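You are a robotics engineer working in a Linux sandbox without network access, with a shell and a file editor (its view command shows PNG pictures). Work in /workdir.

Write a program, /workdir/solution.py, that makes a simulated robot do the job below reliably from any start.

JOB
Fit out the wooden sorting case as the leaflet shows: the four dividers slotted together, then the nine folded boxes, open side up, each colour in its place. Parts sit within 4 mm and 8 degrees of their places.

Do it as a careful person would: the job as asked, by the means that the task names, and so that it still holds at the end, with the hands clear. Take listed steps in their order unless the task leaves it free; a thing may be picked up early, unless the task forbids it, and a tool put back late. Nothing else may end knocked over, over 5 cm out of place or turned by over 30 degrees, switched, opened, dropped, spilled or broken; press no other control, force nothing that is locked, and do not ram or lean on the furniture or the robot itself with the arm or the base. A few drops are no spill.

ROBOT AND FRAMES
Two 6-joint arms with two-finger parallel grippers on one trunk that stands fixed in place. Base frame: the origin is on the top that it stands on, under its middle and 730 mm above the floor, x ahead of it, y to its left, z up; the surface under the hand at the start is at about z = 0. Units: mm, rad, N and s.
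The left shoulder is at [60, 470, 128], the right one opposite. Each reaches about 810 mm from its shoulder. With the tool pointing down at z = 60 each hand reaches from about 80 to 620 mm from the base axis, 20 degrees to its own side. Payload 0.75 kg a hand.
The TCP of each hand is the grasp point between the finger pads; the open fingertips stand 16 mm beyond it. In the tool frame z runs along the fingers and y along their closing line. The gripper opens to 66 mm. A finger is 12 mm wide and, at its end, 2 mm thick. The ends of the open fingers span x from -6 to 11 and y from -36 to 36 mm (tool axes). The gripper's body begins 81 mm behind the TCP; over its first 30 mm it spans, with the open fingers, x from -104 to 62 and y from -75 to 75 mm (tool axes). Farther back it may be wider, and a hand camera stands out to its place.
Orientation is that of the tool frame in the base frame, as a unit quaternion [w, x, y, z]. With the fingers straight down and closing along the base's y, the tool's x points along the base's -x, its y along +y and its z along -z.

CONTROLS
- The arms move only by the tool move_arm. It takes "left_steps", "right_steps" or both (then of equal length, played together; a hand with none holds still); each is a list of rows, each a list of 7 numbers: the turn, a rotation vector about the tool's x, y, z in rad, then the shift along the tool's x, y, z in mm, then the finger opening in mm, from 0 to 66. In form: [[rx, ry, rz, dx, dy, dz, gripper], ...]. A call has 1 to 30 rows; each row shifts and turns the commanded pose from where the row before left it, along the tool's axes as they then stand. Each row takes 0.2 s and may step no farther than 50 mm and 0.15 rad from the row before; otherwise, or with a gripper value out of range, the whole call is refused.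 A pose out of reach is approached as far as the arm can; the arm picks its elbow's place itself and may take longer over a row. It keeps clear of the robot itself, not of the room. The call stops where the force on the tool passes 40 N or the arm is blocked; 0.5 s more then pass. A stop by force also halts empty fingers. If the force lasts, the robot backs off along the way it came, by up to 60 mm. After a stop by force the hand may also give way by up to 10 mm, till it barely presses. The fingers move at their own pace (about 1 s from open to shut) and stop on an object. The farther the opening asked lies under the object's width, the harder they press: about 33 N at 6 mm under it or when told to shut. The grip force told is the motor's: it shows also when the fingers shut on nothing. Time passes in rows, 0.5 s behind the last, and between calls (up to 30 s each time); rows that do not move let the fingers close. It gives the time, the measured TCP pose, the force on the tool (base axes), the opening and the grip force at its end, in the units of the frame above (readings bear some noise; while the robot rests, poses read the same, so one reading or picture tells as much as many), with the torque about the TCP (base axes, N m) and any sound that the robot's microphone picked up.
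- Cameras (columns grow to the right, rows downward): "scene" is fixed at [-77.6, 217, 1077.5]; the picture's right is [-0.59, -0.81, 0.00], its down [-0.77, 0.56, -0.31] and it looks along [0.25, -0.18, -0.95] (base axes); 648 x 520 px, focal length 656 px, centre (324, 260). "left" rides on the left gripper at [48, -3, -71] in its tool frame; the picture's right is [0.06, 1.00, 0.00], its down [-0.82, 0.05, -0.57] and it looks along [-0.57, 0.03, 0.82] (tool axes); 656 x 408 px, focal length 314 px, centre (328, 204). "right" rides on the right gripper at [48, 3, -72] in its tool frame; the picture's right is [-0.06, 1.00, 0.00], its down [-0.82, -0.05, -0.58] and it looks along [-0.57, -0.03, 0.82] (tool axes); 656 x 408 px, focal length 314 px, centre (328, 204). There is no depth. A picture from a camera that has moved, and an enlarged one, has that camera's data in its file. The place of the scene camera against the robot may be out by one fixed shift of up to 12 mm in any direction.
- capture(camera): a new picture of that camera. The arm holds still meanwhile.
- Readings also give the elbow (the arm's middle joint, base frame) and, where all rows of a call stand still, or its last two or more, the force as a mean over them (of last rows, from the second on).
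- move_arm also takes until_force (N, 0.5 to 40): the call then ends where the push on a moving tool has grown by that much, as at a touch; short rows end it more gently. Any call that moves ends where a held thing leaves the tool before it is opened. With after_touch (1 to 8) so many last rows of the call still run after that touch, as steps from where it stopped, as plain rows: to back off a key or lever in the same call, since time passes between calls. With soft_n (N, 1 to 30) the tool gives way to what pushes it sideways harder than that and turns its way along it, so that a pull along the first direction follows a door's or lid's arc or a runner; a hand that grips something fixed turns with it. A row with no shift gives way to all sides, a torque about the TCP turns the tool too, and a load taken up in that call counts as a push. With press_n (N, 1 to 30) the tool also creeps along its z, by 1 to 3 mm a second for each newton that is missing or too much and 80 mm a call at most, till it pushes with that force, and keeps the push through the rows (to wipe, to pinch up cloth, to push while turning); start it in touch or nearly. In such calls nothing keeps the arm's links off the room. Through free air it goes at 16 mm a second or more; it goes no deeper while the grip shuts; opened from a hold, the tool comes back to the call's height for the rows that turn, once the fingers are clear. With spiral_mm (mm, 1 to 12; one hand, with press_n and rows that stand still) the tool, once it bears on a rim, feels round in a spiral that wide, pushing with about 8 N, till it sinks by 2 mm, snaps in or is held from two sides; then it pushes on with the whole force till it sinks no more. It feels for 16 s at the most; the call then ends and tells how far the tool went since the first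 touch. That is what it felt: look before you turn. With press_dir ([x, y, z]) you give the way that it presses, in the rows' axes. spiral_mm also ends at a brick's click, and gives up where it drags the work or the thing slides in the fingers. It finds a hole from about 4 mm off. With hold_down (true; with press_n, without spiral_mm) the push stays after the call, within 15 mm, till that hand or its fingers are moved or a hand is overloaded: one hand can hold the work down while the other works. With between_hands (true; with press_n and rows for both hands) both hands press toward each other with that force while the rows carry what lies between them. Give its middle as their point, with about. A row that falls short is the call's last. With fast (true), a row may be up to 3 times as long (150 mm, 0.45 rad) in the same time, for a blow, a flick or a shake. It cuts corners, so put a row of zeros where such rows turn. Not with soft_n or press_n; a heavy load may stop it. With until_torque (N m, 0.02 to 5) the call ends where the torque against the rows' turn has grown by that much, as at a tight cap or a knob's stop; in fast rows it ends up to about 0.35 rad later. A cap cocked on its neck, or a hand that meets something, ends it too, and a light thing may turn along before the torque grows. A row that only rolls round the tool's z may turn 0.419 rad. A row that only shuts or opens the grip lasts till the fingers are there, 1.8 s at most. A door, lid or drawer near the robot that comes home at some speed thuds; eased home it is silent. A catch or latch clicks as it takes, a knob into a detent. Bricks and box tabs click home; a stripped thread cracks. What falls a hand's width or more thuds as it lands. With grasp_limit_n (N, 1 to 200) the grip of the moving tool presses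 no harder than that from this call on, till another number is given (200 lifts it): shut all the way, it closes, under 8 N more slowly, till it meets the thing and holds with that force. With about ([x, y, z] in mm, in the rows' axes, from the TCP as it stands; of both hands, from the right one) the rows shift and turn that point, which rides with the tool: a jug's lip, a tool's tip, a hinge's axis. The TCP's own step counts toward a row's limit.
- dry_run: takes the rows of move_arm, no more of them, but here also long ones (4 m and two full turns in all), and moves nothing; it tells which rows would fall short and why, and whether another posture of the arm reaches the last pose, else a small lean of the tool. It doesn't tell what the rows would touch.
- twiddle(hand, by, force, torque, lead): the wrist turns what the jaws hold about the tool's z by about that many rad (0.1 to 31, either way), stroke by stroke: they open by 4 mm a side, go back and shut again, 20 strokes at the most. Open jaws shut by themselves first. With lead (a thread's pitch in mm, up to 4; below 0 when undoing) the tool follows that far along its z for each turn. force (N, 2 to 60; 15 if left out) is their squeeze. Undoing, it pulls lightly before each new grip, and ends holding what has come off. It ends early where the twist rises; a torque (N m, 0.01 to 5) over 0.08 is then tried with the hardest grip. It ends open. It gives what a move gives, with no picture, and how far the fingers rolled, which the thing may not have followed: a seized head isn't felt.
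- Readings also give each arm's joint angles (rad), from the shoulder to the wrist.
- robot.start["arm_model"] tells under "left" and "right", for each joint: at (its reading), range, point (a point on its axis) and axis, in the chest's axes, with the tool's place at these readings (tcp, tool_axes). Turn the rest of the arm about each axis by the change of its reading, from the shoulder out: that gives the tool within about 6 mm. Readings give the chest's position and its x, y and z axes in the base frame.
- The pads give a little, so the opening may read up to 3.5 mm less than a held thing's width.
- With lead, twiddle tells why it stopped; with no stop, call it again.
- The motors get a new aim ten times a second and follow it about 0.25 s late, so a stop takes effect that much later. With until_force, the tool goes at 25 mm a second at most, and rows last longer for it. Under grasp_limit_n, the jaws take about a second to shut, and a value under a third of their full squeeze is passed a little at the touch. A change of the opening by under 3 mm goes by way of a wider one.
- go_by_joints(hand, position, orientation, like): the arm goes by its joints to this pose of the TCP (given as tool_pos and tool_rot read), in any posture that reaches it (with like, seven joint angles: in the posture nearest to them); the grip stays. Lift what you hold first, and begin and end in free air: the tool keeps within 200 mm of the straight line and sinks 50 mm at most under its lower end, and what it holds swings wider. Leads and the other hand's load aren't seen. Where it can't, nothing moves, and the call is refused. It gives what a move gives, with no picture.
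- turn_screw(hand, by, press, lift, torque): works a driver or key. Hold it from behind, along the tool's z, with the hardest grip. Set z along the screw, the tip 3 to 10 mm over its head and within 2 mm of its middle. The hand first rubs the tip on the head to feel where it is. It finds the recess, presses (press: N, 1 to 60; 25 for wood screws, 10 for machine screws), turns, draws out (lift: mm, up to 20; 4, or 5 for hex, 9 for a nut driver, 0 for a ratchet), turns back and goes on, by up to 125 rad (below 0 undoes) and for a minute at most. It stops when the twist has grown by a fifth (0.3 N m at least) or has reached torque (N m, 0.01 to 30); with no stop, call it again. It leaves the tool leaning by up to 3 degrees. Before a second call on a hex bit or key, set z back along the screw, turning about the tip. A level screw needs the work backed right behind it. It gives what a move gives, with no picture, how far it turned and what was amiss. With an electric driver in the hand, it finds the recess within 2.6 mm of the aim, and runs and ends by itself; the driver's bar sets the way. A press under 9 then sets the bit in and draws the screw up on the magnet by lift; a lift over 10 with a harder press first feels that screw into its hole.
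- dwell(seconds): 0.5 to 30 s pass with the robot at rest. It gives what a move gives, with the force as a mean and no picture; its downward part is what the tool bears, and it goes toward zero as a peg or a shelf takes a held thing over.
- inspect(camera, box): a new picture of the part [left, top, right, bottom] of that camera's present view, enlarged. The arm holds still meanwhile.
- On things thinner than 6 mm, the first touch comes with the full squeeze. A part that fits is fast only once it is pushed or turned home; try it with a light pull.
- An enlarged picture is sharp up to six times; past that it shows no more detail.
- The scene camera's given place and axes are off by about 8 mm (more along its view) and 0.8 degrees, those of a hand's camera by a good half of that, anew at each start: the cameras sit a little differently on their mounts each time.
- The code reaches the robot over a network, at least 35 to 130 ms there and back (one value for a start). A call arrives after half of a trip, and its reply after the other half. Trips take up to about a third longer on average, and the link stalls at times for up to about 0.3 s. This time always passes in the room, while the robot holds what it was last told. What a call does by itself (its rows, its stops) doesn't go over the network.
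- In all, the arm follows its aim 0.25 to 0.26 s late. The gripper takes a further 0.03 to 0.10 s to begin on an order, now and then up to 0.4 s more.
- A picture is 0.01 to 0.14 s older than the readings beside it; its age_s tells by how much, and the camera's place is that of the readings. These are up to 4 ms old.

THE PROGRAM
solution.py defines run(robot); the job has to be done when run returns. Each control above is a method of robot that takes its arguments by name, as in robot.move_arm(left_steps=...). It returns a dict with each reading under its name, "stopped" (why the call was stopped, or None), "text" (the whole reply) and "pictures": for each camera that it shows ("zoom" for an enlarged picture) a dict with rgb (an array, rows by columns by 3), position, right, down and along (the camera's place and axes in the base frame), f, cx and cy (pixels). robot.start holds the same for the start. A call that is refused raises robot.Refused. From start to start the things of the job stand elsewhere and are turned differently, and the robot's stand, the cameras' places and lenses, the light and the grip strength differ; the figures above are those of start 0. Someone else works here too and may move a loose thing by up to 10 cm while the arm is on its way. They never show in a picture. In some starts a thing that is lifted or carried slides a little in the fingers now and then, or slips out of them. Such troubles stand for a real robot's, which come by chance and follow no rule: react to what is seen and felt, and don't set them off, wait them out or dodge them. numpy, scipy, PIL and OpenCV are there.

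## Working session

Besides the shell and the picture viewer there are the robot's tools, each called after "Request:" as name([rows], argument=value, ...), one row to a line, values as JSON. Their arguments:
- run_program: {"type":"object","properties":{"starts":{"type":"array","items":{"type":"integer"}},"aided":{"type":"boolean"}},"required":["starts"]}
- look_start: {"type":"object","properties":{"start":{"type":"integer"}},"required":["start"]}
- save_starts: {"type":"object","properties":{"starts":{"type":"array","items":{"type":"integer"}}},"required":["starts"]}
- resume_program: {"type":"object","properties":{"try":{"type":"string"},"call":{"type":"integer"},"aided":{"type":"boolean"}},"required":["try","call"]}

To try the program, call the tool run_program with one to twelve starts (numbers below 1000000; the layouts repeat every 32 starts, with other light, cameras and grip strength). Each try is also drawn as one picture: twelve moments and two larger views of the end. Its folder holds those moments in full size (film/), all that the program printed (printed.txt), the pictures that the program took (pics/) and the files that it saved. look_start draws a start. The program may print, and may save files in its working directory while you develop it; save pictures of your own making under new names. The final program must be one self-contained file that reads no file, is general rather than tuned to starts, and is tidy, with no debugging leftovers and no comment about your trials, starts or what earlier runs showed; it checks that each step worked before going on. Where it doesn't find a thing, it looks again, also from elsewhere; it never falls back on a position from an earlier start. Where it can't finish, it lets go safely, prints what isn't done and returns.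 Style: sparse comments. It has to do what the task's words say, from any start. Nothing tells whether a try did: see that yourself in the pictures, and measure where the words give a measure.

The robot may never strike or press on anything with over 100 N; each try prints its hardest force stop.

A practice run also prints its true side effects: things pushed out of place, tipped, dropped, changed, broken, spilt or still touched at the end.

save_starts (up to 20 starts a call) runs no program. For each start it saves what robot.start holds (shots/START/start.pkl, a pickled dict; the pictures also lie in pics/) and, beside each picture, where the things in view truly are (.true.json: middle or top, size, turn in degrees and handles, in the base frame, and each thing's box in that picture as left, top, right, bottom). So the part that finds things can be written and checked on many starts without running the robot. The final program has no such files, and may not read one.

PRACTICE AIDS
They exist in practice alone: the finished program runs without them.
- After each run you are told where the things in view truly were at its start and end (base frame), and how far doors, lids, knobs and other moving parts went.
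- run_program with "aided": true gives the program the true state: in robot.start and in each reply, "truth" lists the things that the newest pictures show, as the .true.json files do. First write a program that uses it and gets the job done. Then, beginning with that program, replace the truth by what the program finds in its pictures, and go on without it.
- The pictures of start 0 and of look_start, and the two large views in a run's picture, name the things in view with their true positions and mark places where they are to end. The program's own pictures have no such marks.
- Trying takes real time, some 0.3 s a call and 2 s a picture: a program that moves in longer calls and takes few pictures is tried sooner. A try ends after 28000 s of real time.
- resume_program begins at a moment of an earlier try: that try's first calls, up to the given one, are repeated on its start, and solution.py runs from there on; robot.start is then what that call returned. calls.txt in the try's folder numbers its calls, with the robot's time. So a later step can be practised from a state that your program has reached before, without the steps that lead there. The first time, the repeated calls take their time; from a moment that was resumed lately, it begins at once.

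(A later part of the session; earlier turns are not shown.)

View /workdir/v/a.png

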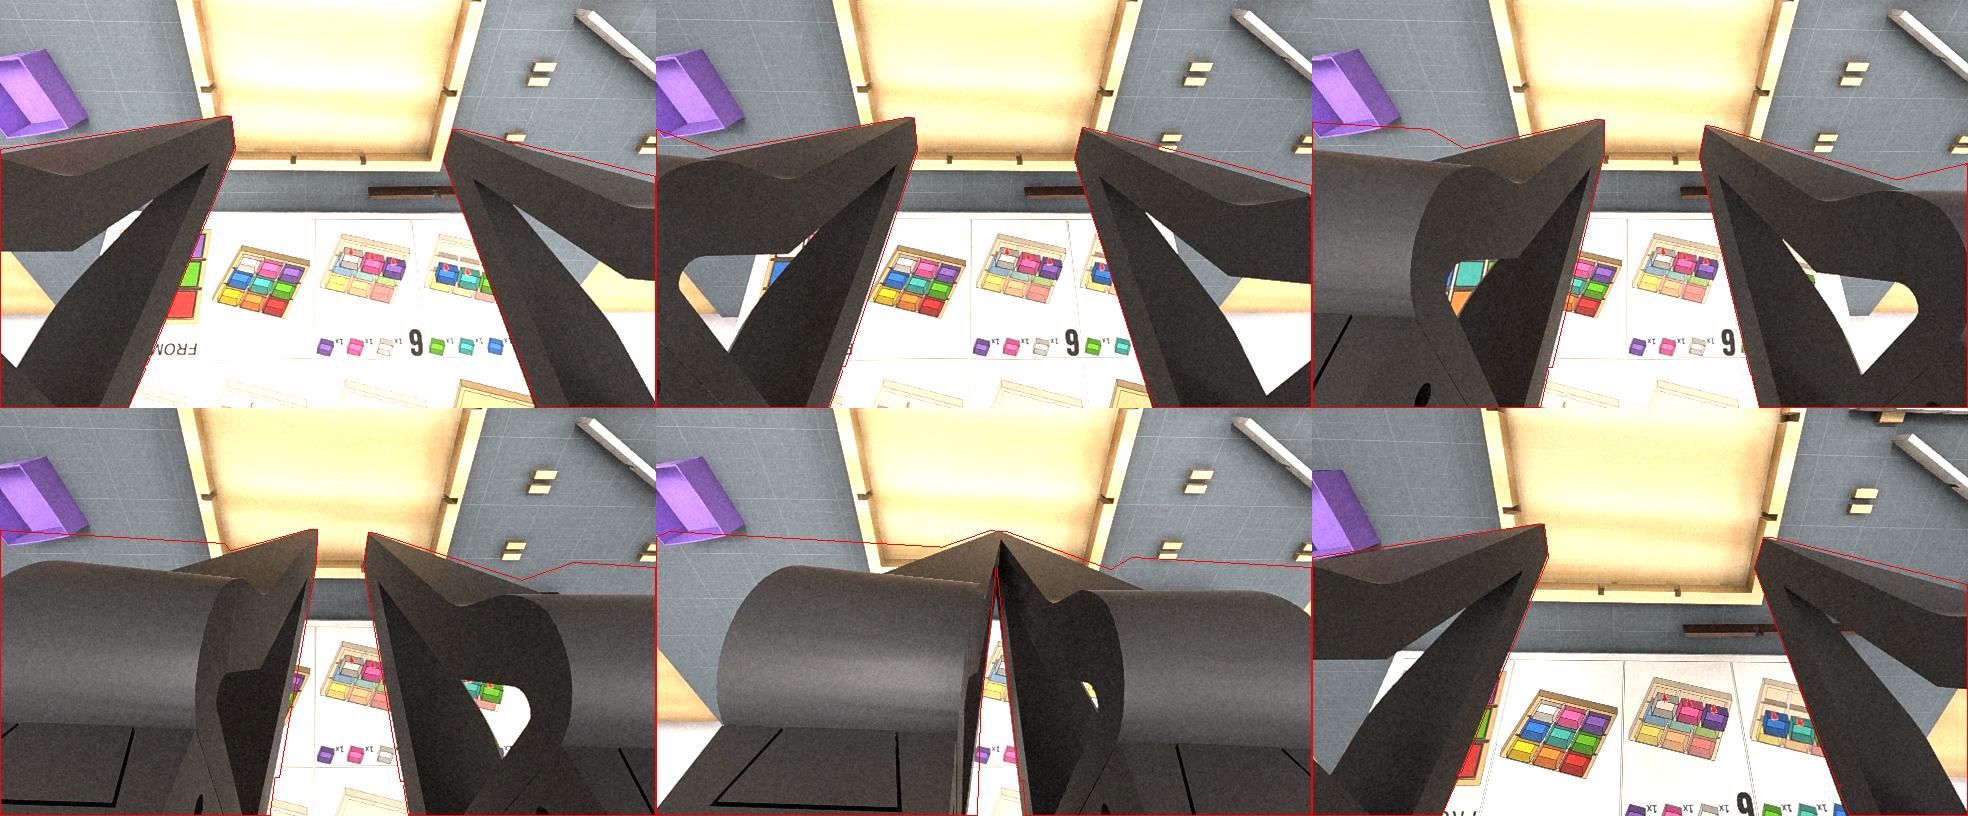

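```bash
cd /workdir && ls && cat build.py && wc -l src/* ex/*.py && cat src/10_geom.py src/20_shapes.py
```

```text
build.py
ex
lib.py
m.py
mont.py
pics
plot.py
rect.py
runs
shots
solution.py
src
start0
tab.py
v
import sys,glob
fs=sorted(glob.glob('src/[0-9]*.py'))
if len(sys.argv)>1 and sys.argv[1].isdigit(): fs=[f for f in fs if int(f[4:6])<=int(sys.argv[1])];sys.argv.pop(1)
open('solution.py','w').write(''.join(open(f).read() for f in fs+sys.argv[1:]))
open('lib.py','w').write(''.join(open(f).read() for f in sorted(glob.glob('src/[0-9]*.py'))))
  116 src/10_geom.py
  108 src/20_shapes.py
  162 src/30_arm.py
   66 src/40_view.py
   48 ex/base.py
   28 ex/col.py
   18 ex/fing.py
  113 ex/fit0.py
   11 ex/id.py
   13 ex/kin.py
   40 ex/kin0.py
    8 ex/mount.py
   39 ex/t1.py
  770 total
"""Fits out the rainbow sorting case: two dark dividers, two white ones, then nine boxes, row by row.

The arms are first calibrated on the case. Every part is then found by its colour and measured by
fitting its edges in the hand cameras' pictures. Units: mm and rad, in the base frame.
"""
import itertools

import cv2
import numpy as np
from scipy.spatial.transform import Rotation

UP = np.array([0.0, 0.0, 1.0])
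DOWN = np.diag([-1.0, 1.0, -1.0])
DEG = np.pi / 180


class Trouble(Exception):
    """A step did not work."""


# ---------------------------------------------------------------- poses

def rot(v):
    return cv2.Rodrigues(np.asarray(v, float))[0]


def rotvec(R):
    return Rotation.from_matrix(R).as_rotvec()


def rot_x(a):
    c, s = np.cos(a), np.sin(a)
    return np.array([[1, 0, 0], [0, c, -s], [0, s, c]])


def rot_y(a):
    c, s = np.cos(a), np.sin(a)
    return np.array([[c, 0, s], [0, 1, 0], [-s, 0, c]])


def rot_z(a):
    c, s = np.cos(a), np.sin(a)
    return np.array([[c, -s, 0], [s, c, 0], [0, 0, 1]])


def norm(v):
    return np.linalg.norm(v, axis=-1)


def unit(v):
    v = np.asarray(v, float)
    return v / np.maximum(norm(v), 1e-12)[..., None]


def wrap(a, period=2 * np.pi):
    return (a + period / 2) % period - period / 2


def ramp(x, low, high):
    return np.clip((x - low) / (high - low), 0, 1)


class Pose:
    def __init__(self, p=(0, 0, 0), R=np.eye(3)):
        self.p, self.R = np.array(p, float), np.array(R, float)

    def __matmul__(self, other):
        if isinstance(other, Pose):
            return Pose(self.p + self.R @ other.p, self.R @ other.R)
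        return np.asarray(other, float) @ self.R.T + self.p

    def inv(self):
        return Pose(-self.p @ self.R, self.R.T)

    def shifted(self, d):
        return Pose(self.p + d, self.R)

    def raised(self, height):
        return self.shifted(UP * height)

    def nudged(self, twist):
        return Pose(self.p + twist[:3], rot(twist[3:]) @ self.R)

    def minus(self, other):
        return np.r_[self.p - other.p, rotvec(self.R @ other.R.T)]

    @property
    def yaw(self):
        return np.arctan2(self.R[1, 0], self.R[0, 0])


def level(x, y, z, yaw):
    return Pose((x, y, z), rot_z(yaw))


def corners(solid):
    return np.array(list(itertools.product(*np.transpose(solid))), float)


def lattice(solid, step):
    return np.array(list(itertools.product(*(np.linspace(a, b, int(np.ceil((b - a) / step)) + 1)
                                             for a, b in np.transpose(solid)))))


def gaps(points, solids):
    """Signed distance of each point from the nearest of some axis-aligned solids."""
    d = np.abs(points[:, None] - solids.mean(1)) - (solids[:, 1] - solids[:, 0]) / 2
    return (norm(np.maximum(d, 0)) + np.minimum(d.max(2), 0)).min(1)


def entries(origin, rays, solids, shrink=0.0):
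    """How far along each ray it first enters one of some axis-aligned solids (inf if never)."""
    rays = np.where(np.abs(rays) < 1e-9, 1e-9, rays)[:, None]
    a, b = (solids[:, 0] + shrink - origin) / rays, (solids[:, 1] - shrink - origin) / rays
    near, far = np.minimum(a, b).max(2), np.maximum(a, b).min(2)
    return np.where((near < far) & (far > 0), near, np.inf).min(1)


# ---------------------------------------------------------------- the things and their shapes

LAYOUT = (("red", "orange", "yellow"), ("green", "teal", "blue"), ("purple", "pink", "white"))
MAT_TOP = 9.0
CASE_HALF, CASE_INNER, CASE_RIM, CASE_FLOOR = 100.0, 90.0, 22.0, 6.0
GROOVE_AT, GROOVE_WIDTH = 30.67, 5.3
GROOVE_DEPTH = {"dark": 7.0, "white": 4.0}
STRIP_LENGTH = {"dark": 193.0, "white": 187.0}
STRIP_THICK, STRIP_HIGH = 4.0, 16.0
BOX_WIDE, BOX_HIGH = 53.0, 27.0
LEAFLET_WIDE, LEAFLET_LONG, LEAFLET_SLOPE = 420.0, 300.0, 62 * DEG


class Shape:
    """Edges to look for and solids that block the view, in a thing's own frame."""

    def __init__(self, colour, edges, solids):
        self.colour = colour
        self.edges, self.solids = np.array(edges, float), np.array(solids, float)
        self.bounds = np.array([self.solids[:, 0].min(0), self.solids[:, 1].max(0)])


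class Thing:
    def __init__(self, name, shape, pose=None):
        self.name, self.shape, self.pose = name, shape, pose

    def at(self, pose):
        return Thing(self.name, self.shape, pose)

    def gaps(self, points):
        return gaps(self.pose.inv() @ points, self.shape.solids)

    def outline(self, step=12):
        return self.pose @ lattice(self.shape.bounds, step)


def chain(points):
    return list(zip(points, points[1:]))


def four_sides(side):
    """Turns the edges and solids that side(k) gives for the +x side to each side k of a square."""
    edges, solids = [], []
    for k in range(4):
        R = rot_z(k * np.pi / 2)
        its_edges, its_solids = side(k)
        edges += [np.array(e) @ R.T for e in its_edges]
        solids += [np.sort(np.array(s) @ R.T, axis=0) for s in its_solids]
    return edges, solids


def case_shape():
    """The deep grooves lie on the x axis' ends; the origin is under the middle."""
    o, i, top = CASE_HALF, CASE_INNER, CASE_RIM
    cuts = [g + s * GROOVE_WIDTH / 2 for g in (-GROOVE_AT, GROOVE_AT) for s in (-1, 1)]

    def side(k):
        back = i + GROOVE_DEPTH["white" if k % 2 else "dark"]
        rim = [(i, -i)]
        for a, b in (cuts[:2], cuts[2:]):
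            rim += [(i, a), (back, a), (back, b), (i, b)]
        edges = chain([(x, y, top) for x, y in rim + [(i, i)]])
        edges += chain([(o, -o, top), (o, o, top), (o, o, 0), (o, -o, 0)])
        spans = zip([-i] + cuts[1::2], cuts[::2] + [i])
        return edges, [((back, -o, 0), (o, o, top)), ((i, i, 0), (o, o, top))] + \
            [((i, a, 0), (o, b, top)) for a, b in spans]

    edges, solids = four_sides(side)
    return Shape("wood", edges, solids + [((-o, -o, 0), (o, o, CASE_FLOOR))])


def strip_shape(colour):
    """A divider along x about its middle, z up as it is to stand: dark notches up, white ones down."""
    end, t, h, w = STRIP_LENGTH[colour] / 2, STRIP_THICK / 2, STRIP_HIGH / 2, GROOVE_WIDTH / 2
    notch = h if colour == "dark" else -h
    rim = [(-end, -notch), (-end, notch)]
    for g in (-GROOVE_AT, GROOVE_AT):
        rim += [(g - w - 1.5, notch), (g - w, notch * 0.8), (g - w, 0), (g + w, 0), (g + w, notch * 0.8),
                (g + w + 1.5, notch)]
    rim += [(end, notch), (end, -notch), (-end, -notch)]
    edges = [e for y in (-t, t) for e in chain([(x, y, z) for x, z in rim])]
    edges += [((x, -t, z), (x, t, z)) for x in (-end, end) for z in (-h, h)]
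    cuts = [-end, -GROOVE_AT - w, -GROOVE_AT + w, GROOVE_AT - w, GROOVE_AT + w, end]
    solids = [((a, -t, -h), (b, t, h)) for a, b in zip(cuts[::2], cuts[1::2])]
    return Shape(colour, edges, solids + [((-end, -t, min(0, -notch)), (end, t, max(0, -notch)))])


def box_shape(colour):
    """An open box about its middle, the open side toward +z."""
    o, i, h = BOX_WIDE / 2, BOX_WIDE / 2 - 0.8, BOX_HIGH / 2
    edges, solids = four_sides(lambda k: (chain([(o, -o, h), (o, o, h), (o, o, -h), (o, -o, -h)]),
                                          [((i, -o, -h), (o, o, h))]))
    return Shape(colour, edges, solids + [((-o, -o, -h), (o, o, 1 - h))])


def mat_shape():
    x, y = 267.5, 355.0
    ring = [(-x, -y), (x, -y), (x, y), (-x, y), (-x, -y)]
    edges = [e for z in (0, MAT_TOP) for e in chain([(a, b, z) for a, b in ring])]
    return Shape("mat", edges, [((-x, -y, 0), (x, y, MAT_TOP))])


def leaflet_shape():
    """The sheet, with x up its slope from the middle of its lower edge."""
    x, y = LEAFLET_LONG, LEAFLET_WIDE / 2
    return Shape("white", chain([(x, -y, 0), (0, -y, 0), (0, y, 0), (x, y, 0)]), [((0, -y, -2), (x, y, 0))])
```

```bash
cd /workdir && cat src/30_arm.py src/40_view.py
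```

```text
# ---------------------------------------------------------------- the arms

UPPER_ARM, FOREARM, HAND = np.array([59.55, 0.0, 300.0]), 300.0, 199.7
JOINT_RANGE = np.array([[-2.6, 2.6], [-1.2, 1.19], [0.33, 2.8], [-1.7, 1.7], [0.2, 2.12], [-2.95, 2.95]])
CAMERA_MOUNT = {"left": Pose((47.6, -2.65, -71.0), rot(np.array([-28.08, -26.42, 83.62]) * DEG)),
                "right": Pose((47.45, 3.0, -70.9), rot(np.array([-26.86, -28.49, 90.2]) * DEG))}
OPEN = 66.0
FINGERTIP = np.array([3.0, 0.0, 16.0])
# Convex pieces of the +y finger when shut, and the rest of the hand, in the tool frame.
FINGER_PIECES = (np.array([(x, y, 16.8) for x in (-2.2, 8.4) for y in (0, 2.4)] +
                          [(x, y, -42) for x in (-20, 22) for y in (4.5, 25)]),
                 np.array([(x, y, z) for x, z in ((-22, -42), (22, -40), (33, -52), (33, -68), (-24, -81), (24, -81))
                           for y in (5.5, 28)]))
HAND_SOLIDS = np.array([((-28, -75, -111), (32, 75, -81)), ((-104, -32, -160), (0, 32, -85)),
                        ((34, -14, -95), (62, 14, -58)), ((-32, -32, -225), (32, 32, -111))], float)
HAND_POINTS = np.vstack([lattice(s, 40) for s in HAND_SOLIDS])
BACK_OFF = np.array([0.02, -0.05, -0.03, 0.03, 0.03, 0.03])


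def finger_pieces(width):
    return [(piece + (0, width / 2, 0)) * (1, s, 1) for s in (-1, 1) for piece in FINGER_PIECES]


def finger_points(width):
    tip, root = FINGER_PIECES[0][:4], FINGER_PIECES[0][4:]
    points = np.vstack([tip + (root - tip) * s for s in (0, 0.1, 0.2, 0.35, 0.5, 0.75)] + [FINGER_PIECES[1]])
    return np.vstack([(points + (0, width / 2, 0)) * (1, s, 1) for s in (-1, 1)])


class Arm:
    """One arm. Poses are true ones: the joints' readings plus the offsets found by calibration."""

    def __init__(self, robot, side):
        model = robot.start["arm_model"][side]
        self.robot, self.side = robot, side
        self.shoulder = np.round(np.add(robot.start["chest position"], model["point"][1]))
        turn = np.sign(model["axis"][0][2])
        self.signs = np.array([turn, 1, 1, turn, 1, turn])
        self.offsets, self.mount = np.zeros(6), CAMERA_MOUNT[side]
        self.lag = np.array([0.002, 0.005, 0.0, 0.003, 0.004, 0.002])
        self.read(robot.start)
        self.aim, self.aim_known = self.q.copy(), False
        self.grip = OPEN
        self.held, self.hold = None, None

    def links(self, q):
        """The joints' points and axes, and the tool's pose."""
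        base = rot_z(q[0])
        upper = base @ rot_y(q[1])
        fore = upper @ rot_y(q[2])
        rolled = fore @ rot_z(q[3])
        R = rolled @ rot_y(q[4]) @ rot_z(q[5])
        elbow = self.shoulder + upper @ UPPER_ARM
        wrist = elbow + fore[:, 2] * FOREARM
        return (np.array([self.shoulder, self.shoulder, elbow, wrist, wrist, wrist]),
                np.array([UP, base[:, 1], base[:, 1], fore[:, 2], rolled[:, 1], R[:, 2]]),
                Pose(wrist + R[:, 2] * HAND, R))

    def tool(self, q):
        return self.links(q)[2]

    def jacobian(self, q, point):
        points, axes, _ = self.links(q)
        return np.vstack([np.cross(axes, point - points).T, axes.T])

    def solve(self, pose):
        w = pose.p - pose.R[:, 2] * HAND - self.shoulder
        upper, slant = norm(UPPER_ARM), np.arctan2(UPPER_ARM[0], UPPER_ARM[2])
        bend = np.arccos(np.clip((w @ w - upper ** 2 - FOREARM ** 2) / (2 * upper * FOREARM), -1, 1))
        q1, q3 = np.arctan2(w[1], w[0]), bend + slant
        q2 = (np.arctan2(np.hypot(w[0], w[1]), w[2]) - slant
              - np.arctan2(FOREARM * np.sin(bend), upper + FOREARM * np.cos(bend)))
        M = (rot_z(q1) @ rot_y(q2 + q3)).T @ pose.R
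        return np.array([q1, q2, q3, np.arctan2(M[1, 2], M[0, 2]), np.arccos(np.clip(M[2, 2], -1, 1)),
                         np.arctan2(M[2, 1], -M[2, 0])])

    def joints_for(self, pose):
        """The readings at which the tool is truly at this pose, or None if it is out of reach."""
        q = self.solve(pose) - self.offsets
        return q if np.all((q > JOINT_RANGE[:, 0]) & (q < JOINT_RANGE[:, 1])) else None

    @property
    def pose(self):
        return self.tool(self.q + self.offsets)

    def read(self, reply):
        """Blends the rounded joint angles with the rounded tool pose."""
        q = np.array(reply[self.side + "_joint angles"])[[0, 1, 3, 4, 5, 6]] * self.signs
        w, x, y, z = reply[self.side + "_tool_rot"]
        told = Pose(reply[self.side + "_tool_pos"], Rotation.from_quat([x, y, z, w]).as_matrix())
        tool = self.tool(q)
        weight = 1 / np.array([0.12, 0.12, 0.12, 7e-4, 7e-4, 7e-4])
        A = np.vstack([self.jacobian(q, tool.p) * weight[:, None], np.eye(6) / 6e-4])
        self.q = q + np.linalg.lstsq(A, np.r_[told.minus(tool) * weight, np.zeros(6)], rcond=None)[0]
        self.width = reply[self.side + "_width"]
        if getattr(self, "held", None):
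            self.held.pose = self.pose @ self.hold

    def resync(self):
        """Makes the commanded pose known again; for free air only."""
        pose = self.tool(self.q - self.lag)
        x, y, z, w = Rotation.from_matrix(pose.R).as_quat()
        like = np.insert(self.q * self.signs, 2, 0)
        try:
            reply = self.robot.go_by_joints(hand=self.side, position=pose.p.tolist(),
                                            orientation=[float(v) for v in (w, x, y, z)], like=like.tolist())
        except self.robot.Refused:
            return
        self.aim, self.aim_known = self.q - self.lag, not reply["stopped"]
        self.read(reply)

    def play(self, aims, **options):
        """Runs through joint aims, a row or more each; tells why it stopped early, if it did."""
        rows, pose, last = [], self.tool(self.aim), self.aim
        for aim in aims:
            step = self.tool(aim).minus(pose)
            count = int(max(norm(step[:3]) / 44, norm(step[3:]) / 0.135, np.abs(aim - last).max() / 0.2)) + 1
            for k in range(count):
                following = self.tool(last + (aim - last) * (k + 1) / count)
                row = pose.inv() @ following
                rows.append([*rotvec(row.R).tolist(), *row.p.tolist(), float(self.grip)])
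                pose = following
            last = aim
        self.aim = last
        for first in range(0, len(rows), 30):
            try:
                reply = self.robot.move_arm(**{self.side + "_steps": rows[first:first + 30]}, **options)
            except self.robot.Refused as refusal:
                self.aim, self.aim_known = self.q - self.lag, False
                return str(refusal)
            self.read(reply)
            if reply["stopped"]:
                self.aim, self.aim_known = self.q - self.lag, False
                return reply["stopped"]
        if np.abs(self.q - self.aim).max() > 0.09:
            self.aim, self.aim_known = self.q - self.lag, False
            return "fell short"
        return None

    def set_grip(self, width, **options):
        self.grip = width
        return self.play([self.aim], **options)

    def line(self, start, goal, step):
        """Joint readings along a straight line of the tool, or None if a part is out of reach."""
        twist = goal.minus(start)
        count = int(max(norm(twist[:3]) / step, norm(twist[3:]) / 0.12)) + 1
        path = [self.joints_for(start.nudged(twist * (k + 1) / count)) for k in range(count)]
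        if any(q is None for q in path) or np.abs(np.diff([self.solve(start)] + path, axis=0)).max() > 0.7:
            return None
        return path

    def body(self, q, width, hand_only=False):
        """Points on the fingers, the hand and the forearm."""
        joints, _, tool = self.links(q + self.offsets)
        points = [tool @ finger_points(width), tool @ HAND_POINTS]
        if not hand_only:
            axis = joints[2] + np.linspace(0, 1, 8)[:, None] * (joints[3] - joints[2])
            points += [axis + d for d in 35 * np.vstack([np.eye(3), -np.eye(3)])]
        return np.vstack(points)


# ---------------------------------------------------------------- pictures

HAND_LENS, HAND_PICTURE = (313.9, 328.0, 204.0), (408, 656)


def clip_near(points, near=4.0):
    """The vertices of a convex piece (camera frame) once all behind the near plane is cut off."""
    front, back = points[points[:, 2] >= near], points[points[:, 2] < near]
    cuts = [a + (b - a) * (a[2] - near) / (a[2] - b[2]) for a in front for b in back]
    return np.vstack([front] + cuts)


class Camera:
    """A pinhole camera with a mask of what the robot's own parts leave free."""

    def __init__(self, pose, lens, size):
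        self.pose, self.f, self.centre, self.size = pose, lens[0], np.array(lens[1:]), size
        self.free = np.ones(size, np.uint8)

    def project(self, points):
        d = (points - self.pose.p) @ self.pose.R
        return self.centre + self.f * d[..., :2] / np.maximum(d[..., 2:], 1e-3), d[..., 2]

    def rays(self, uv):
        return np.concatenate([(uv - self.centre) / self.f, np.ones_like(uv[..., :1])], -1) @ self.pose.R.T

    def on_plane(self, uv, z):
        rays = self.rays(np.asarray(uv, float))
        return self.pose.p + rays * ((z - self.pose.p[2]) / np.minimum(rays[..., 2:], -1e-3))

    def cover(self, piece, margin=0):
        """The pixels of a convex piece."""
        mask = np.zeros(self.size, np.uint8)
        d = clip_near((piece - self.pose.p) @ self.pose.R)
        if len(d):
            uv = np.clip(self.centre + self.f * d[:, :2] / d[:, 2:], -3e4, 3e4)
            hull = cv2.convexHull(np.round(uv - 0.5).astype(np.int32))
            cv2.fillConvexPoly(mask, hull, 1)
            if margin:
                cv2.polylines(mask, [hull], True, 1, 2 * int(margin))
        return mask

    def hide(self, pieces, margin):
        for piece in pieces:
            self.free &= 1 - self.cover(piece, margin)

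    def sees(self, points, blockers=()):
        uv, depth = self.project(points)
        seen = (depth > 15) & np.all((uv > 2) & (uv < np.array(self.size[::-1]) - 2), axis=1)
        seen[seen] = self.free[uv[seen, 1].astype(int), uv[seen, 0].astype(int)] > 0
        for thing in blockers:
            local = thing.pose.inv()
            origin = local @ self.pose.p
            rays = local @ points[seen] - origin
            near = entries(origin, rays, thing.shape.bounds[None]) < 1
            if near.any():
                near[near] = entries(origin, rays[near], thing.shape.solids, 0.25) < 1
                seen[seen] = ~near
        return seen


def told_pose(picture):
    u, _, vt = np.linalg.svd(np.column_stack([picture["right"], picture["down"], picture["along"]]))
    return Pose(picture["position"], u @ vt)
```

```bash
cd /workdir && cat ex/fit0.py ex/base.py mont.py m.py plot.py tab.py; cat shots/0/pics/000_scene.true.json | head -60
```

```text
import numpy as np,cv2,json,glob,pickle,os
from PIL import Image
from scipy.spatial.transform import Rotation as Rot
from scipy.optimize import least_squares
np.set_printoptions(precision=2,suppress=True,linewidth=200)
def rv(v): return Rot.from_rotvec(v).as_matrix()
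def lg(R): return Rot.from_matrix(R).as_rotvec()
def q2R(q): return Rot.from_quat([q[1],q[2],q[3],q[0]]).as_matrix()
def ortho(R):
    u,s,vt=np.linalg.svd(R);return u@vt
def load(f):
    j=json.load(open(f.replace('.png','.json')));j['rgb']=np.array(Image.open(f).convert('RGB'))
    j['p']=np.array(j['position']);j['R']=ortho(np.array([j['right'],j['down'],j['along']]).T);return j
def proj(c,p,R,P):
    d=(P-p)@R;return np.c_[c['cx']+c['f']*d[:,0]/d[:,2],c['cy']+c['f']*d[:,1]/d[:,2]],d[:,2]
def case_model(G=30.67,W=5.3,fl=6):
    E=[];B=[(np.array([-100,-100,0]),np.array([100,100,fl]))]
    for k in range(4):
        R=rv([0,0,k*np.pi/2]);dep=7 if k%2==0 else 4
        e=[((100,-100,22),(100,100,22)),((100,-100,0),(100,100,0)),((100,100,0),(100,100,22))]
        ys=[-90,-G-W/2,-G+W/2,G-W/2,G+W/2,90]
        for i in (0,2,4): e.append(((90,ys[i],22),(90,ys[i+1],22)))
        for i in (1,3):
            e+=[((90,ys[i],22),(90+dep,ys[i],22)),((90,ys[i+1],22),(90+dep,ys[i+1],22)),((90+dep,ys[i],22),(90+dep,ys[i+1],22))]
        E+=[(R@a,R@b) for a,b in e]
        bs=[((90+dep,-100,0),(100,100,22))]+[((90,ys[i],0),(100,ys[i+1],22)) for i in (0,2,4)]
        B+=[(np.minimum(R@a,R@b),np.maximum(R@a,R@b)) for a,b in bs]
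    return np.array(E),np.array(B)
def blocked(o,P,B,sh=.2):
    d=P-o;d=np.where(abs(d)<1e-9,1e-9,d)
    t0=(B[None,:,0]+sh-o)/d[:,None];t1=(B[None,:,1]-sh-o)/d[:,None]
    a=np.minimum(t0,t1).max(2);b=np.maximum(t0,t1).min(2)
    return ((a<b)&(a<1)&(b>0)).any(1)
def samples(E,step):
    P=[];T=[];I=[]
    for i,(a,b) in enumerate(E):
        L=np.linalg.norm(b-a);n=max(1,int(L/step))
        for t in (np.arange(n)+.5)/n:P.append(a+(b-a)*t);T.append((b-a)/L);I.append(i)
    return np.array(P),np.array(T),np.array(I)
def view(c,p,R,P,T,B,mask):
    uv,z=proj(c,p,R,P);t=proj(c,p,R,P+T*.1)[0]-uv;t/=np.linalg.norm(t,axis=1)[:,None]
    h,w=mask.shape
    ok=(z>10)&(uv[:,0]>3)&(uv[:,0]<w-3)&(uv[:,1]>3)&(uv[:,1]<h-3)
    ok[ok]=mask[uv[ok,1].astype(int),uv[ok,0].astype(int)]
    ok[ok]=~blocked(p,P[ok],B)
    return ok,uv,t
def search(img,uv,t,rng):
    n=np.c_[-t[:,1],t[:,0]];s=np.arange(-rng-1,rng+1.01,.5);a=np.arange(-2,2.1,1)
    X=uv[:,None,None]+n[:,None,None]*s[None,:,None,None]+t[:,None,None]*a[None,None,:,None]-.5
    X=X.reshape(len(uv),-1,2).astype(np.float32)
    pr=cv2.remap(img,X[...,0],X[...,1],cv2.INTER_LINEAR,borderMode=cv2.BORDER_REPLICATE).reshape(len(uv),len(s),len(a),-1).mean(2)
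    g=np.linalg.norm(pr[:,2:]-pr[:,:-2],axis=2);s=s[1:-1]
    pk=(g[:,1:-1]>=g[:,2:])&(g[:,1:-1]>g[:,:-2])
    sc=np.where(pk,np.sqrt(g[:,1:-1])*np.exp(-.5*(s[1:-1]/rng)**2),0);k=sc.argmax(1)+1;i=np.arange(len(uv))
    a,b,c=g[i,k-1],g[i,k],g[i,k+1]
    off=s[k]+.25*(a-c)/np.minimum(a-2*b+c,-1e-6)
    return n,off,np.where(sc.max(1)>0,b,0)
def fitcam(c,p,R,mask,model,sp=10,sr=.08,rngs=(10,6,4,3,2,2),dbg=None):
    E,B=model;P,T,I=samples(E,3)
    img=cv2.GaussianBlur(c['rgb'].astype(np.float32),(0,0),.7)
    x=np.zeros(6)
    for rng in rngs:
        pp,RR=p+x[:3],rv(x[3:])@R
        ok,uv,t=view(c,pp,RR,P,T,B,mask)
        n,off,g=search(img,uv[ok],t[ok],rng);w=np.clip((g-3)/12,0,1)
        d=(uv[ok]*n).sum(1)+off
        def f(x):
            r=(proj(c,p+x[:3],rv(x[3:])@R,P[ok])[0]*n).sum(1)-d
            return np.r_[r*w,x[:3]/sp,x[3:]/sr]
        s=least_squares(f,x,loss='cauchy',f_scale=max(.3,rng/6),x_scale=[1,1,1,.01,.01,.01]);x=s.x
    r=s.fun[:-6]/np.maximum(w,1e-3)
    if dbg is not None:
        o=c['rgb'].copy()
        for q,rr,ww in zip(proj(c,p+x[:3],rv(x[3:])@R,P[ok])[0],r,w):cv2.circle(o,tuple(q.astype(int)),1,(0,255,0) if abs(rr)<.7 and ww>.3 else (255,0,0),-1)
        dbg.append(o)
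    return p+x[:3],rv(x[3:])@R,np.mean((abs(r)<.7)&(w>.3)),np.median(abs(r[w>.3])),ok.sum(),np.sqrt(np.diag(np.linalg.inv(s.jac.T@s.jac)))*.3
def coarse(c,p,R,mask,model):
    E,B=model;P,T,I=samples(E,5)
    img=cv2.GaussianBlur(c['rgb'].astype(np.float32),(0,0),1.2)
    gx=cv2.Sobel(img,-1,1,0)/8;gy=cv2.Sobel(img,-1,0,1)/8
    M=[]
    for k in range(12):
        a=k*np.pi/12;m=np.minimum(np.linalg.norm(gx*np.cos(a)+gy*np.sin(a),axis=2),25)*mask
        M.append(cv2.copyMakeBorder(cv2.dilate(m.astype(np.float32),np.ones((3,3))),60,60,60,60,cv2.BORDER_CONSTANT))
    M=np.array(M);best=[]
    for a in np.radians(np.arange(-7,7.1,.7)):
      for b in np.radians(np.arange(-7,7.1,.7)):
        for cc in np.radians(np.arange(-6,6.1,2)):
            RR=R@rv([a,b,cc]);uv,z=proj(c,p,RR,P);t=proj(c,p,RR,P+T*.1)[0]-uv
            k=np.round((np.arctan2(t[:,1],t[:,0])+np.pi/2)/np.pi*12).astype(int)%12
            u=np.clip(uv+60,0,[M.shape[2]-1,M.shape[1]-1]).astype(int)
            if not best:vis=~blocked(p,P,B)
            best.append(((M[k,u[:,1],u[:,0]]*vis).sum(),RR))
    return max(best,key=lambda b:b[0])[1]
if __name__=='__main__':
    import sys;sys.path.insert(0,'.')
    from mont import mont
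    d='runs/006_start0/';fs=sorted(glob.glob(d+'pics/*left.png'))[1:]
    log=pickle.load(open(d+'log.pkl','rb'));mv=[log[i-1] for i,l in enumerate(log) if l['kind']=='pic']
    ims=np.array([load(f)['rgb'] for f in fs[5:]]).max(3)
    mask=cv2.erode((np.percentile(ims,70,axis=0)>95).astype(np.uint8),np.ones((9,9)))>0
    Rc=rv([0,0,-np.pi/2]);pc=np.array([279,82,9.])
    dbg=[];out=[]
    for f,m in list(zip(fs,mv))[4:]:
        c=load(f);p=Rc.T@(c['p']-pc);R=Rc.T@c['R']
        if m['g']<60:continue
        R0=coarse(c,p,R,mask,case_model())
        p1,R1,q,med,n,sd=fitcam(c,p,R0,mask,case_model(),dbg=dbg)
        p1=Rc@p1+pc;R1=Rc@R1;qj=np.array(m['r']['left_joint angles'])
        print(f[-12:-9],p1-c['p'],np.degrees(lg(R1@c['R'].T)),'%.2f %.2f'%(q,med),n,sd[:3],qj[[0,1,3,4,5,6]])
        out.append(dict(p0=c['p'],R0=c['R'],p1=p1,R1=R1,q=qj,m=m,sd=sd,qual=q))
    pickle.dump(out,open('ex/cal006.pkl','wb'))
    Image.fromarray(mont(dbg[:12],3)).save('v/a.png')
import numpy as np, pickle, time
from scipy.spatial.transform import Rotation as Rot
np.set_printoptions(precision=2,suppress=True,linewidth=200)
def q2R(q): return Rot.from_quat([q[1],q[2],q[3],q[0]]).as_matrix()
def rv(v): return Rot.from_rotvec(v).as_matrix()
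def lg(R): return Rot.from_matrix(R).as_rotvec()
DOWN=np.diag([-1.,1,-1])
def down(yaw=0,pitch=0,roll=0): return rv([0,0,np.radians(yaw)])@DOWN@rv([0,np.radians(pitch),0])@rv([np.radians(roll),0,0])
LOG=[]
def slim(r):
    d={k:v for k,v in r.items() if k!='pictures'}
    d['pictures']={k:{a:b for a,b in v.items() if a!='rgb'} for k,v in r.get('pictures',{}).items()}
    return d
class A:
    def __init__(s,robot,side):
        s.r=robot;s.side=side;st=robot.start
        s.p=np.array(st[side+'_tool_pos'],float);s.R=q2R(st[side+'_tool_rot']);s.g=66;s.last=st
    def rows(s,p,R,g=None,step=40,rs=.12):
        if g is not None:s.g=g
        p=np.array(p,float)
        w=lg(s.R.T@R);n=int(max(1,np.ceil(np.linalg.norm(p-s.p)/step),np.ceil(np.linalg.norm(w)/rs)))
        d=(p-s.p)/n;rows=[]
        for i in range(n):
            rows.append([*map(float,w/n),*map(float,s.R.T@d),s.g]);s.R=s.R@rv(w/n);s.p=s.p+d
        return rows
    def go(s,p,R,g=None,step=40,pad=0,tag='',**kw):
        rows=s.rows(p,R,g,step)+[[0,0,0,0,0,0,s.g]]*pad
        for i in range(0,len(rows),30):
            t=time.time()
            r=s.r.move_arm(**{s.side+'_steps':rows[i:i+30]},**kw)
        s.last=r
        LOG.append(dict(kind='move',side=s.side,p=s.p.copy(),R=s.R.copy(),g=s.g,r=slim(r),tag=tag,dt=time.time()-t))
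        return r
    def meas(s): return np.array(s.last[s.side+'_tool_pos']),q2R(s.last[s.side+'_tool_rot'])
    def err(s):
        p,R=s.meas();return p-s.p,np.degrees(lg(R@s.R.T))
def save(): pickle.dump(LOG,open('log.pkl','wb'))
def cap(robot,cam,tag='',box=None):
    r=robot.capture(camera=cam) if box is None else robot.inspect(camera=cam,box=[float(b) for b in box])
    LOG.append(dict(kind='pic',cam=cam,box=box,r=slim(r),tag=tag))
    return r
def look(cam,target,yaw=0,row=90):
    """tool pose that has its camera at cam and the target in picture row"""
    cam=np.array(cam,float);d=np.array(target,float)-cam;d/=np.linalg.norm(d)
    a=np.arctan2(.57,.82)+np.arctan((row-204)/314)
    y=rv([0,0,np.radians(yaw)])@[0,1,0];y=y-d*(y@d);y/=np.linalg.norm(y)
    R=np.c_[np.cross(y,d),y,d]@rv([0,a,0])
    return cam-R@[48,0,-71],R
import pickle,sys,numpy as np,cv2
from PIL import Image
def mont(ims,cols):
    h=max(i.shape[0] for i in ims); w=max(i.shape[1] for i in ims)
    rows=(len(ims)+cols-1)//cols
    o=np.zeros((rows*h,cols*w,3),np.uint8)
    for k,i in enumerate(ims):
        o[k//cols*h:k//cols*h+i.shape[0],k%cols*w:k%cols*w+i.shape[1]]=i
    return o
if __name__=='__main__':
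    for g in range(0,16,6):
        ims=[pickle.load(open(f'shots/{s}/start.pkl','rb'))['pictures']['scene']['rgb'] for s in range(g,min(g+6,16))]
        Image.fromarray(mont(ims,3)).save(f'v/scene{g}.png')
import sys
from mont import *
out,cols=sys.argv[1],int(sys.argv[2])
Image.fromarray(mont([np.array(Image.open(f).convert('RGB')) for f in sys.argv[3:]],cols)).save(out)
import numpy as np,cv2
from mont import mont
from PIL import Image
COL=[(200,0,0),(0,0,220),(0,150,0),(200,120,0),(150,0,150),(0,150,150),(0,0,0)]
def plot(series,title='',w=640,h=330,line=True):
    im=np.full((h,w,3),255,np.uint8)
    X=np.concatenate([np.asarray(s[0],float) for s in series]);Y=np.concatenate([np.asarray(s[1],float) for s in series])
    x0,x1,y0,y1=X.min(),X.max()+1e-9,Y.min(),Y.max()+1e-9
    f=lambda x,y:(int(45+(x-x0)/(x1-x0)*(w-55)),int(h-22-(y-y0)/(y1-y0)*(h-40)))
    def ticks(a,b):
        s=10**np.floor(np.log10((b-a)/4));s*=[m for m in(1,2,5,10) if (b-a)/s/m<=10][0];return np.arange(np.ceil(a/s),np.floor(b/s)+1)*s
    for t in ticks(x0,x1):cv2.line(im,f(t,y0),f(t,y1),(225,)*3);cv2.putText(im,'%.4g'%t,(f(t,y0)[0]-10,h-5),0,.38,(0,0,0))
    for t in ticks(y0,y1):cv2.line(im,f(x0,t),f(x1,t),(225,)*3);cv2.putText(im,'%.4g'%t,(2,f(x0,t)[1]+4),0,.38,(0,0,0))
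    for k,(x,y) in enumerate(series):
        P=[f(a,b) for a,b in zip(x,y)]
        if line:cv2.polylines(im,[np.array(P)],False,COL[k%7])
        for p in P:cv2.circle(im,p,1,COL[k%7],-1)
    cv2.putText(im,title,(50,12),0,.45,(0,0,0));return im
def show(ims,cols=3,f='v/a.png'):Image.fromarray(mont(ims,cols)).save(f)
import json,pickle,numpy as np
np.set_printoptions(precision=2,suppress=True)
for s in range(32):
    th={}
    for c in ('scene','left','right'):
        for t in json.load(open(f'shots/{s}/pics/000_{c}.true.json'))['things']:
            th[(t['name'],tuple(t['centre']))]=t
    d=pickle.load(open(f'shots/{s}/start.pkl','rb'));p=d['pictures']['scene']
    print('==',s,p['position'],p['f'],d['arm_model']['left']['point'][1],d['arm_model']['right']['point'][1])
    o=[]
    for t in th.values():
        n=t['name'].replace(' card cell','').replace(' divider','D').replace('sorting case ','').replace('wooden sorting case','case')
        o.append(f"{n}({t['centre'][0]:.0f},{t['centre'][1]:.0f},{t['centre'][2]:.0f};{t['yaw']:.0f}"+(f" T{t['tilt']}" if t['tilt'] else '')+")"+(str(t['size']) if n in('case',) and t['size']!=[200,200,22] else ''))
    print(' '.join(o))
{"time_s": 0.0, "things": [{"name": "wooden sorting case", "centre": [279.0, 82.0, 20.0], "size": [200.0, 200.0, 22.0], "yaw": -90.0, "tilt": 0, "foot_top_z": [9.0, 31.0], "box": [187, 148, 354, 309]}, {"name": "dark divider", "centre": [87.0, 161.0, 8.0], "size": [193.0, 4.0, 16.0], "yaw": -96.0, "tilt": 0, "foot_top_z": [0.0, 16.0], "box": [246, 315, 351, 379]}, {"name": "dark divider", "centre": [411.0, 220.0, 17.0], "size": [193.0, 4.0, 16.0], "yaw": 92.0, "tilt": 0, "foot_top_z": [9.0, 25.0], "box": [110, 179, 208, 249]}, {"name": "white divider", "centre": [239.0, 315.0, 17.0], "size": [187.0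, 4.0, 16.0], "yaw": -90.0, "tilt": 0, "foot_top_z": [9.0, 25.0], "box": [117, 291, 216, 362]}, {"name": "white divider", "centre": [299.0, 343.0, 17.0], "size": [187.0, 4.0, 16.0], "yaw": 63.0, "tilt": 0, "foot_top_z": [9.0, 25.0], "box": [95, 296, 191, 316]}, {"name": "red card cell", "centre": [107.0, -33.0, 23.0], "size": [53.0, 53.0, 27.0], "yaw": -49.0, "tilt": 0, "foot_top_z": [9.0, 36.0], "box": [368, 245, 407, 287]}, {"name": "orange card cell", "centre": [205.0, -119.0, 23.0], "size": [53.0, 53.0, 27.0], "yaw": -95.0, "tilt": 0, "foot_top_z": [9.0, 36.0], "box": [370, 171, 414, 216]}, {"name": "yellow card cell", "centre": [245.0, -374.0, 14.0], "size": [53.0, 53.0, 27.0], "yaw": -10.0, "tilt": 0, "foot_top_z": [0.0, 27.0], "box": [468, 80, 512, 122]}, {"name": "green card cell", "centre": [220.0, -243.0, 23.0], "size": [53.0, 53.0, 27.0], "yaw": -109.0, "tilt": 0, "foot_top_z": [9.0, 36.0], "box": [422, 127, 464, 169]}, {"name": "teal card cell", "centre": [98.0, -226.0, 21.0], "size": [53.0, 53.0, 27.0], "yaw": 136.0, "tilt": 13, "foot_top_z": [0.0, 43.0], "box": [461, 187, 500, 225]}, {"name": "blue card cell", "centre": [49.0, -317.0, 14.0], "size": [53.0, 53.0, 27.0], "yaw": -82.0, "tilt": 0, "foot_top_z": [0.0, 27.0], "box": [515, 177, 563, 223]}, {"name": "purple card cell", "centre": [319.0, -154.0, 23.0], "size": [53.0, 53.0, 27.0], "yaw": -80.0, "tilt": 0, "foot_top_z": [9.0, 36.0], "box": [346, 112, 390, 157]}, {"name": "pink card cell", "centre": [113.0, -113.0, 23.0], "size": [53.0, 53.0, 27.0], "yaw": -93.0, "tilt": 0, "foot_top_z": [9.0, 36.0], "box": [400, 214, 447, 260]}, {"name": "white card cell", "centre": [367.0, -363.0, 14.0], "size": [53.0, 53.0, 27.0], "yaw": 142.0, "tilt": 0, "foot_top_z": [0.0, 27.0], "box": [426, 40, 459, 74]}, {"name":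 "sorting case leaflet", "centre": [538.0, 70.0, 142.0], "size": [420.0, 193.0, 265.0], "yaw": -90.0, "tilt": 0, "foot_top_z": [9.0, 274.0], "box": [8, 0, 318, 220]}, {"name": "sorting case board", "centre": [372.0, 70.0, 8.0], "size": [710.0, 535.0, 15.0], "yaw": -90.0, "tilt": 0, "foot_top_z": [0.0, 15.0], "box": [0, 0, 502, 417]}]}
```

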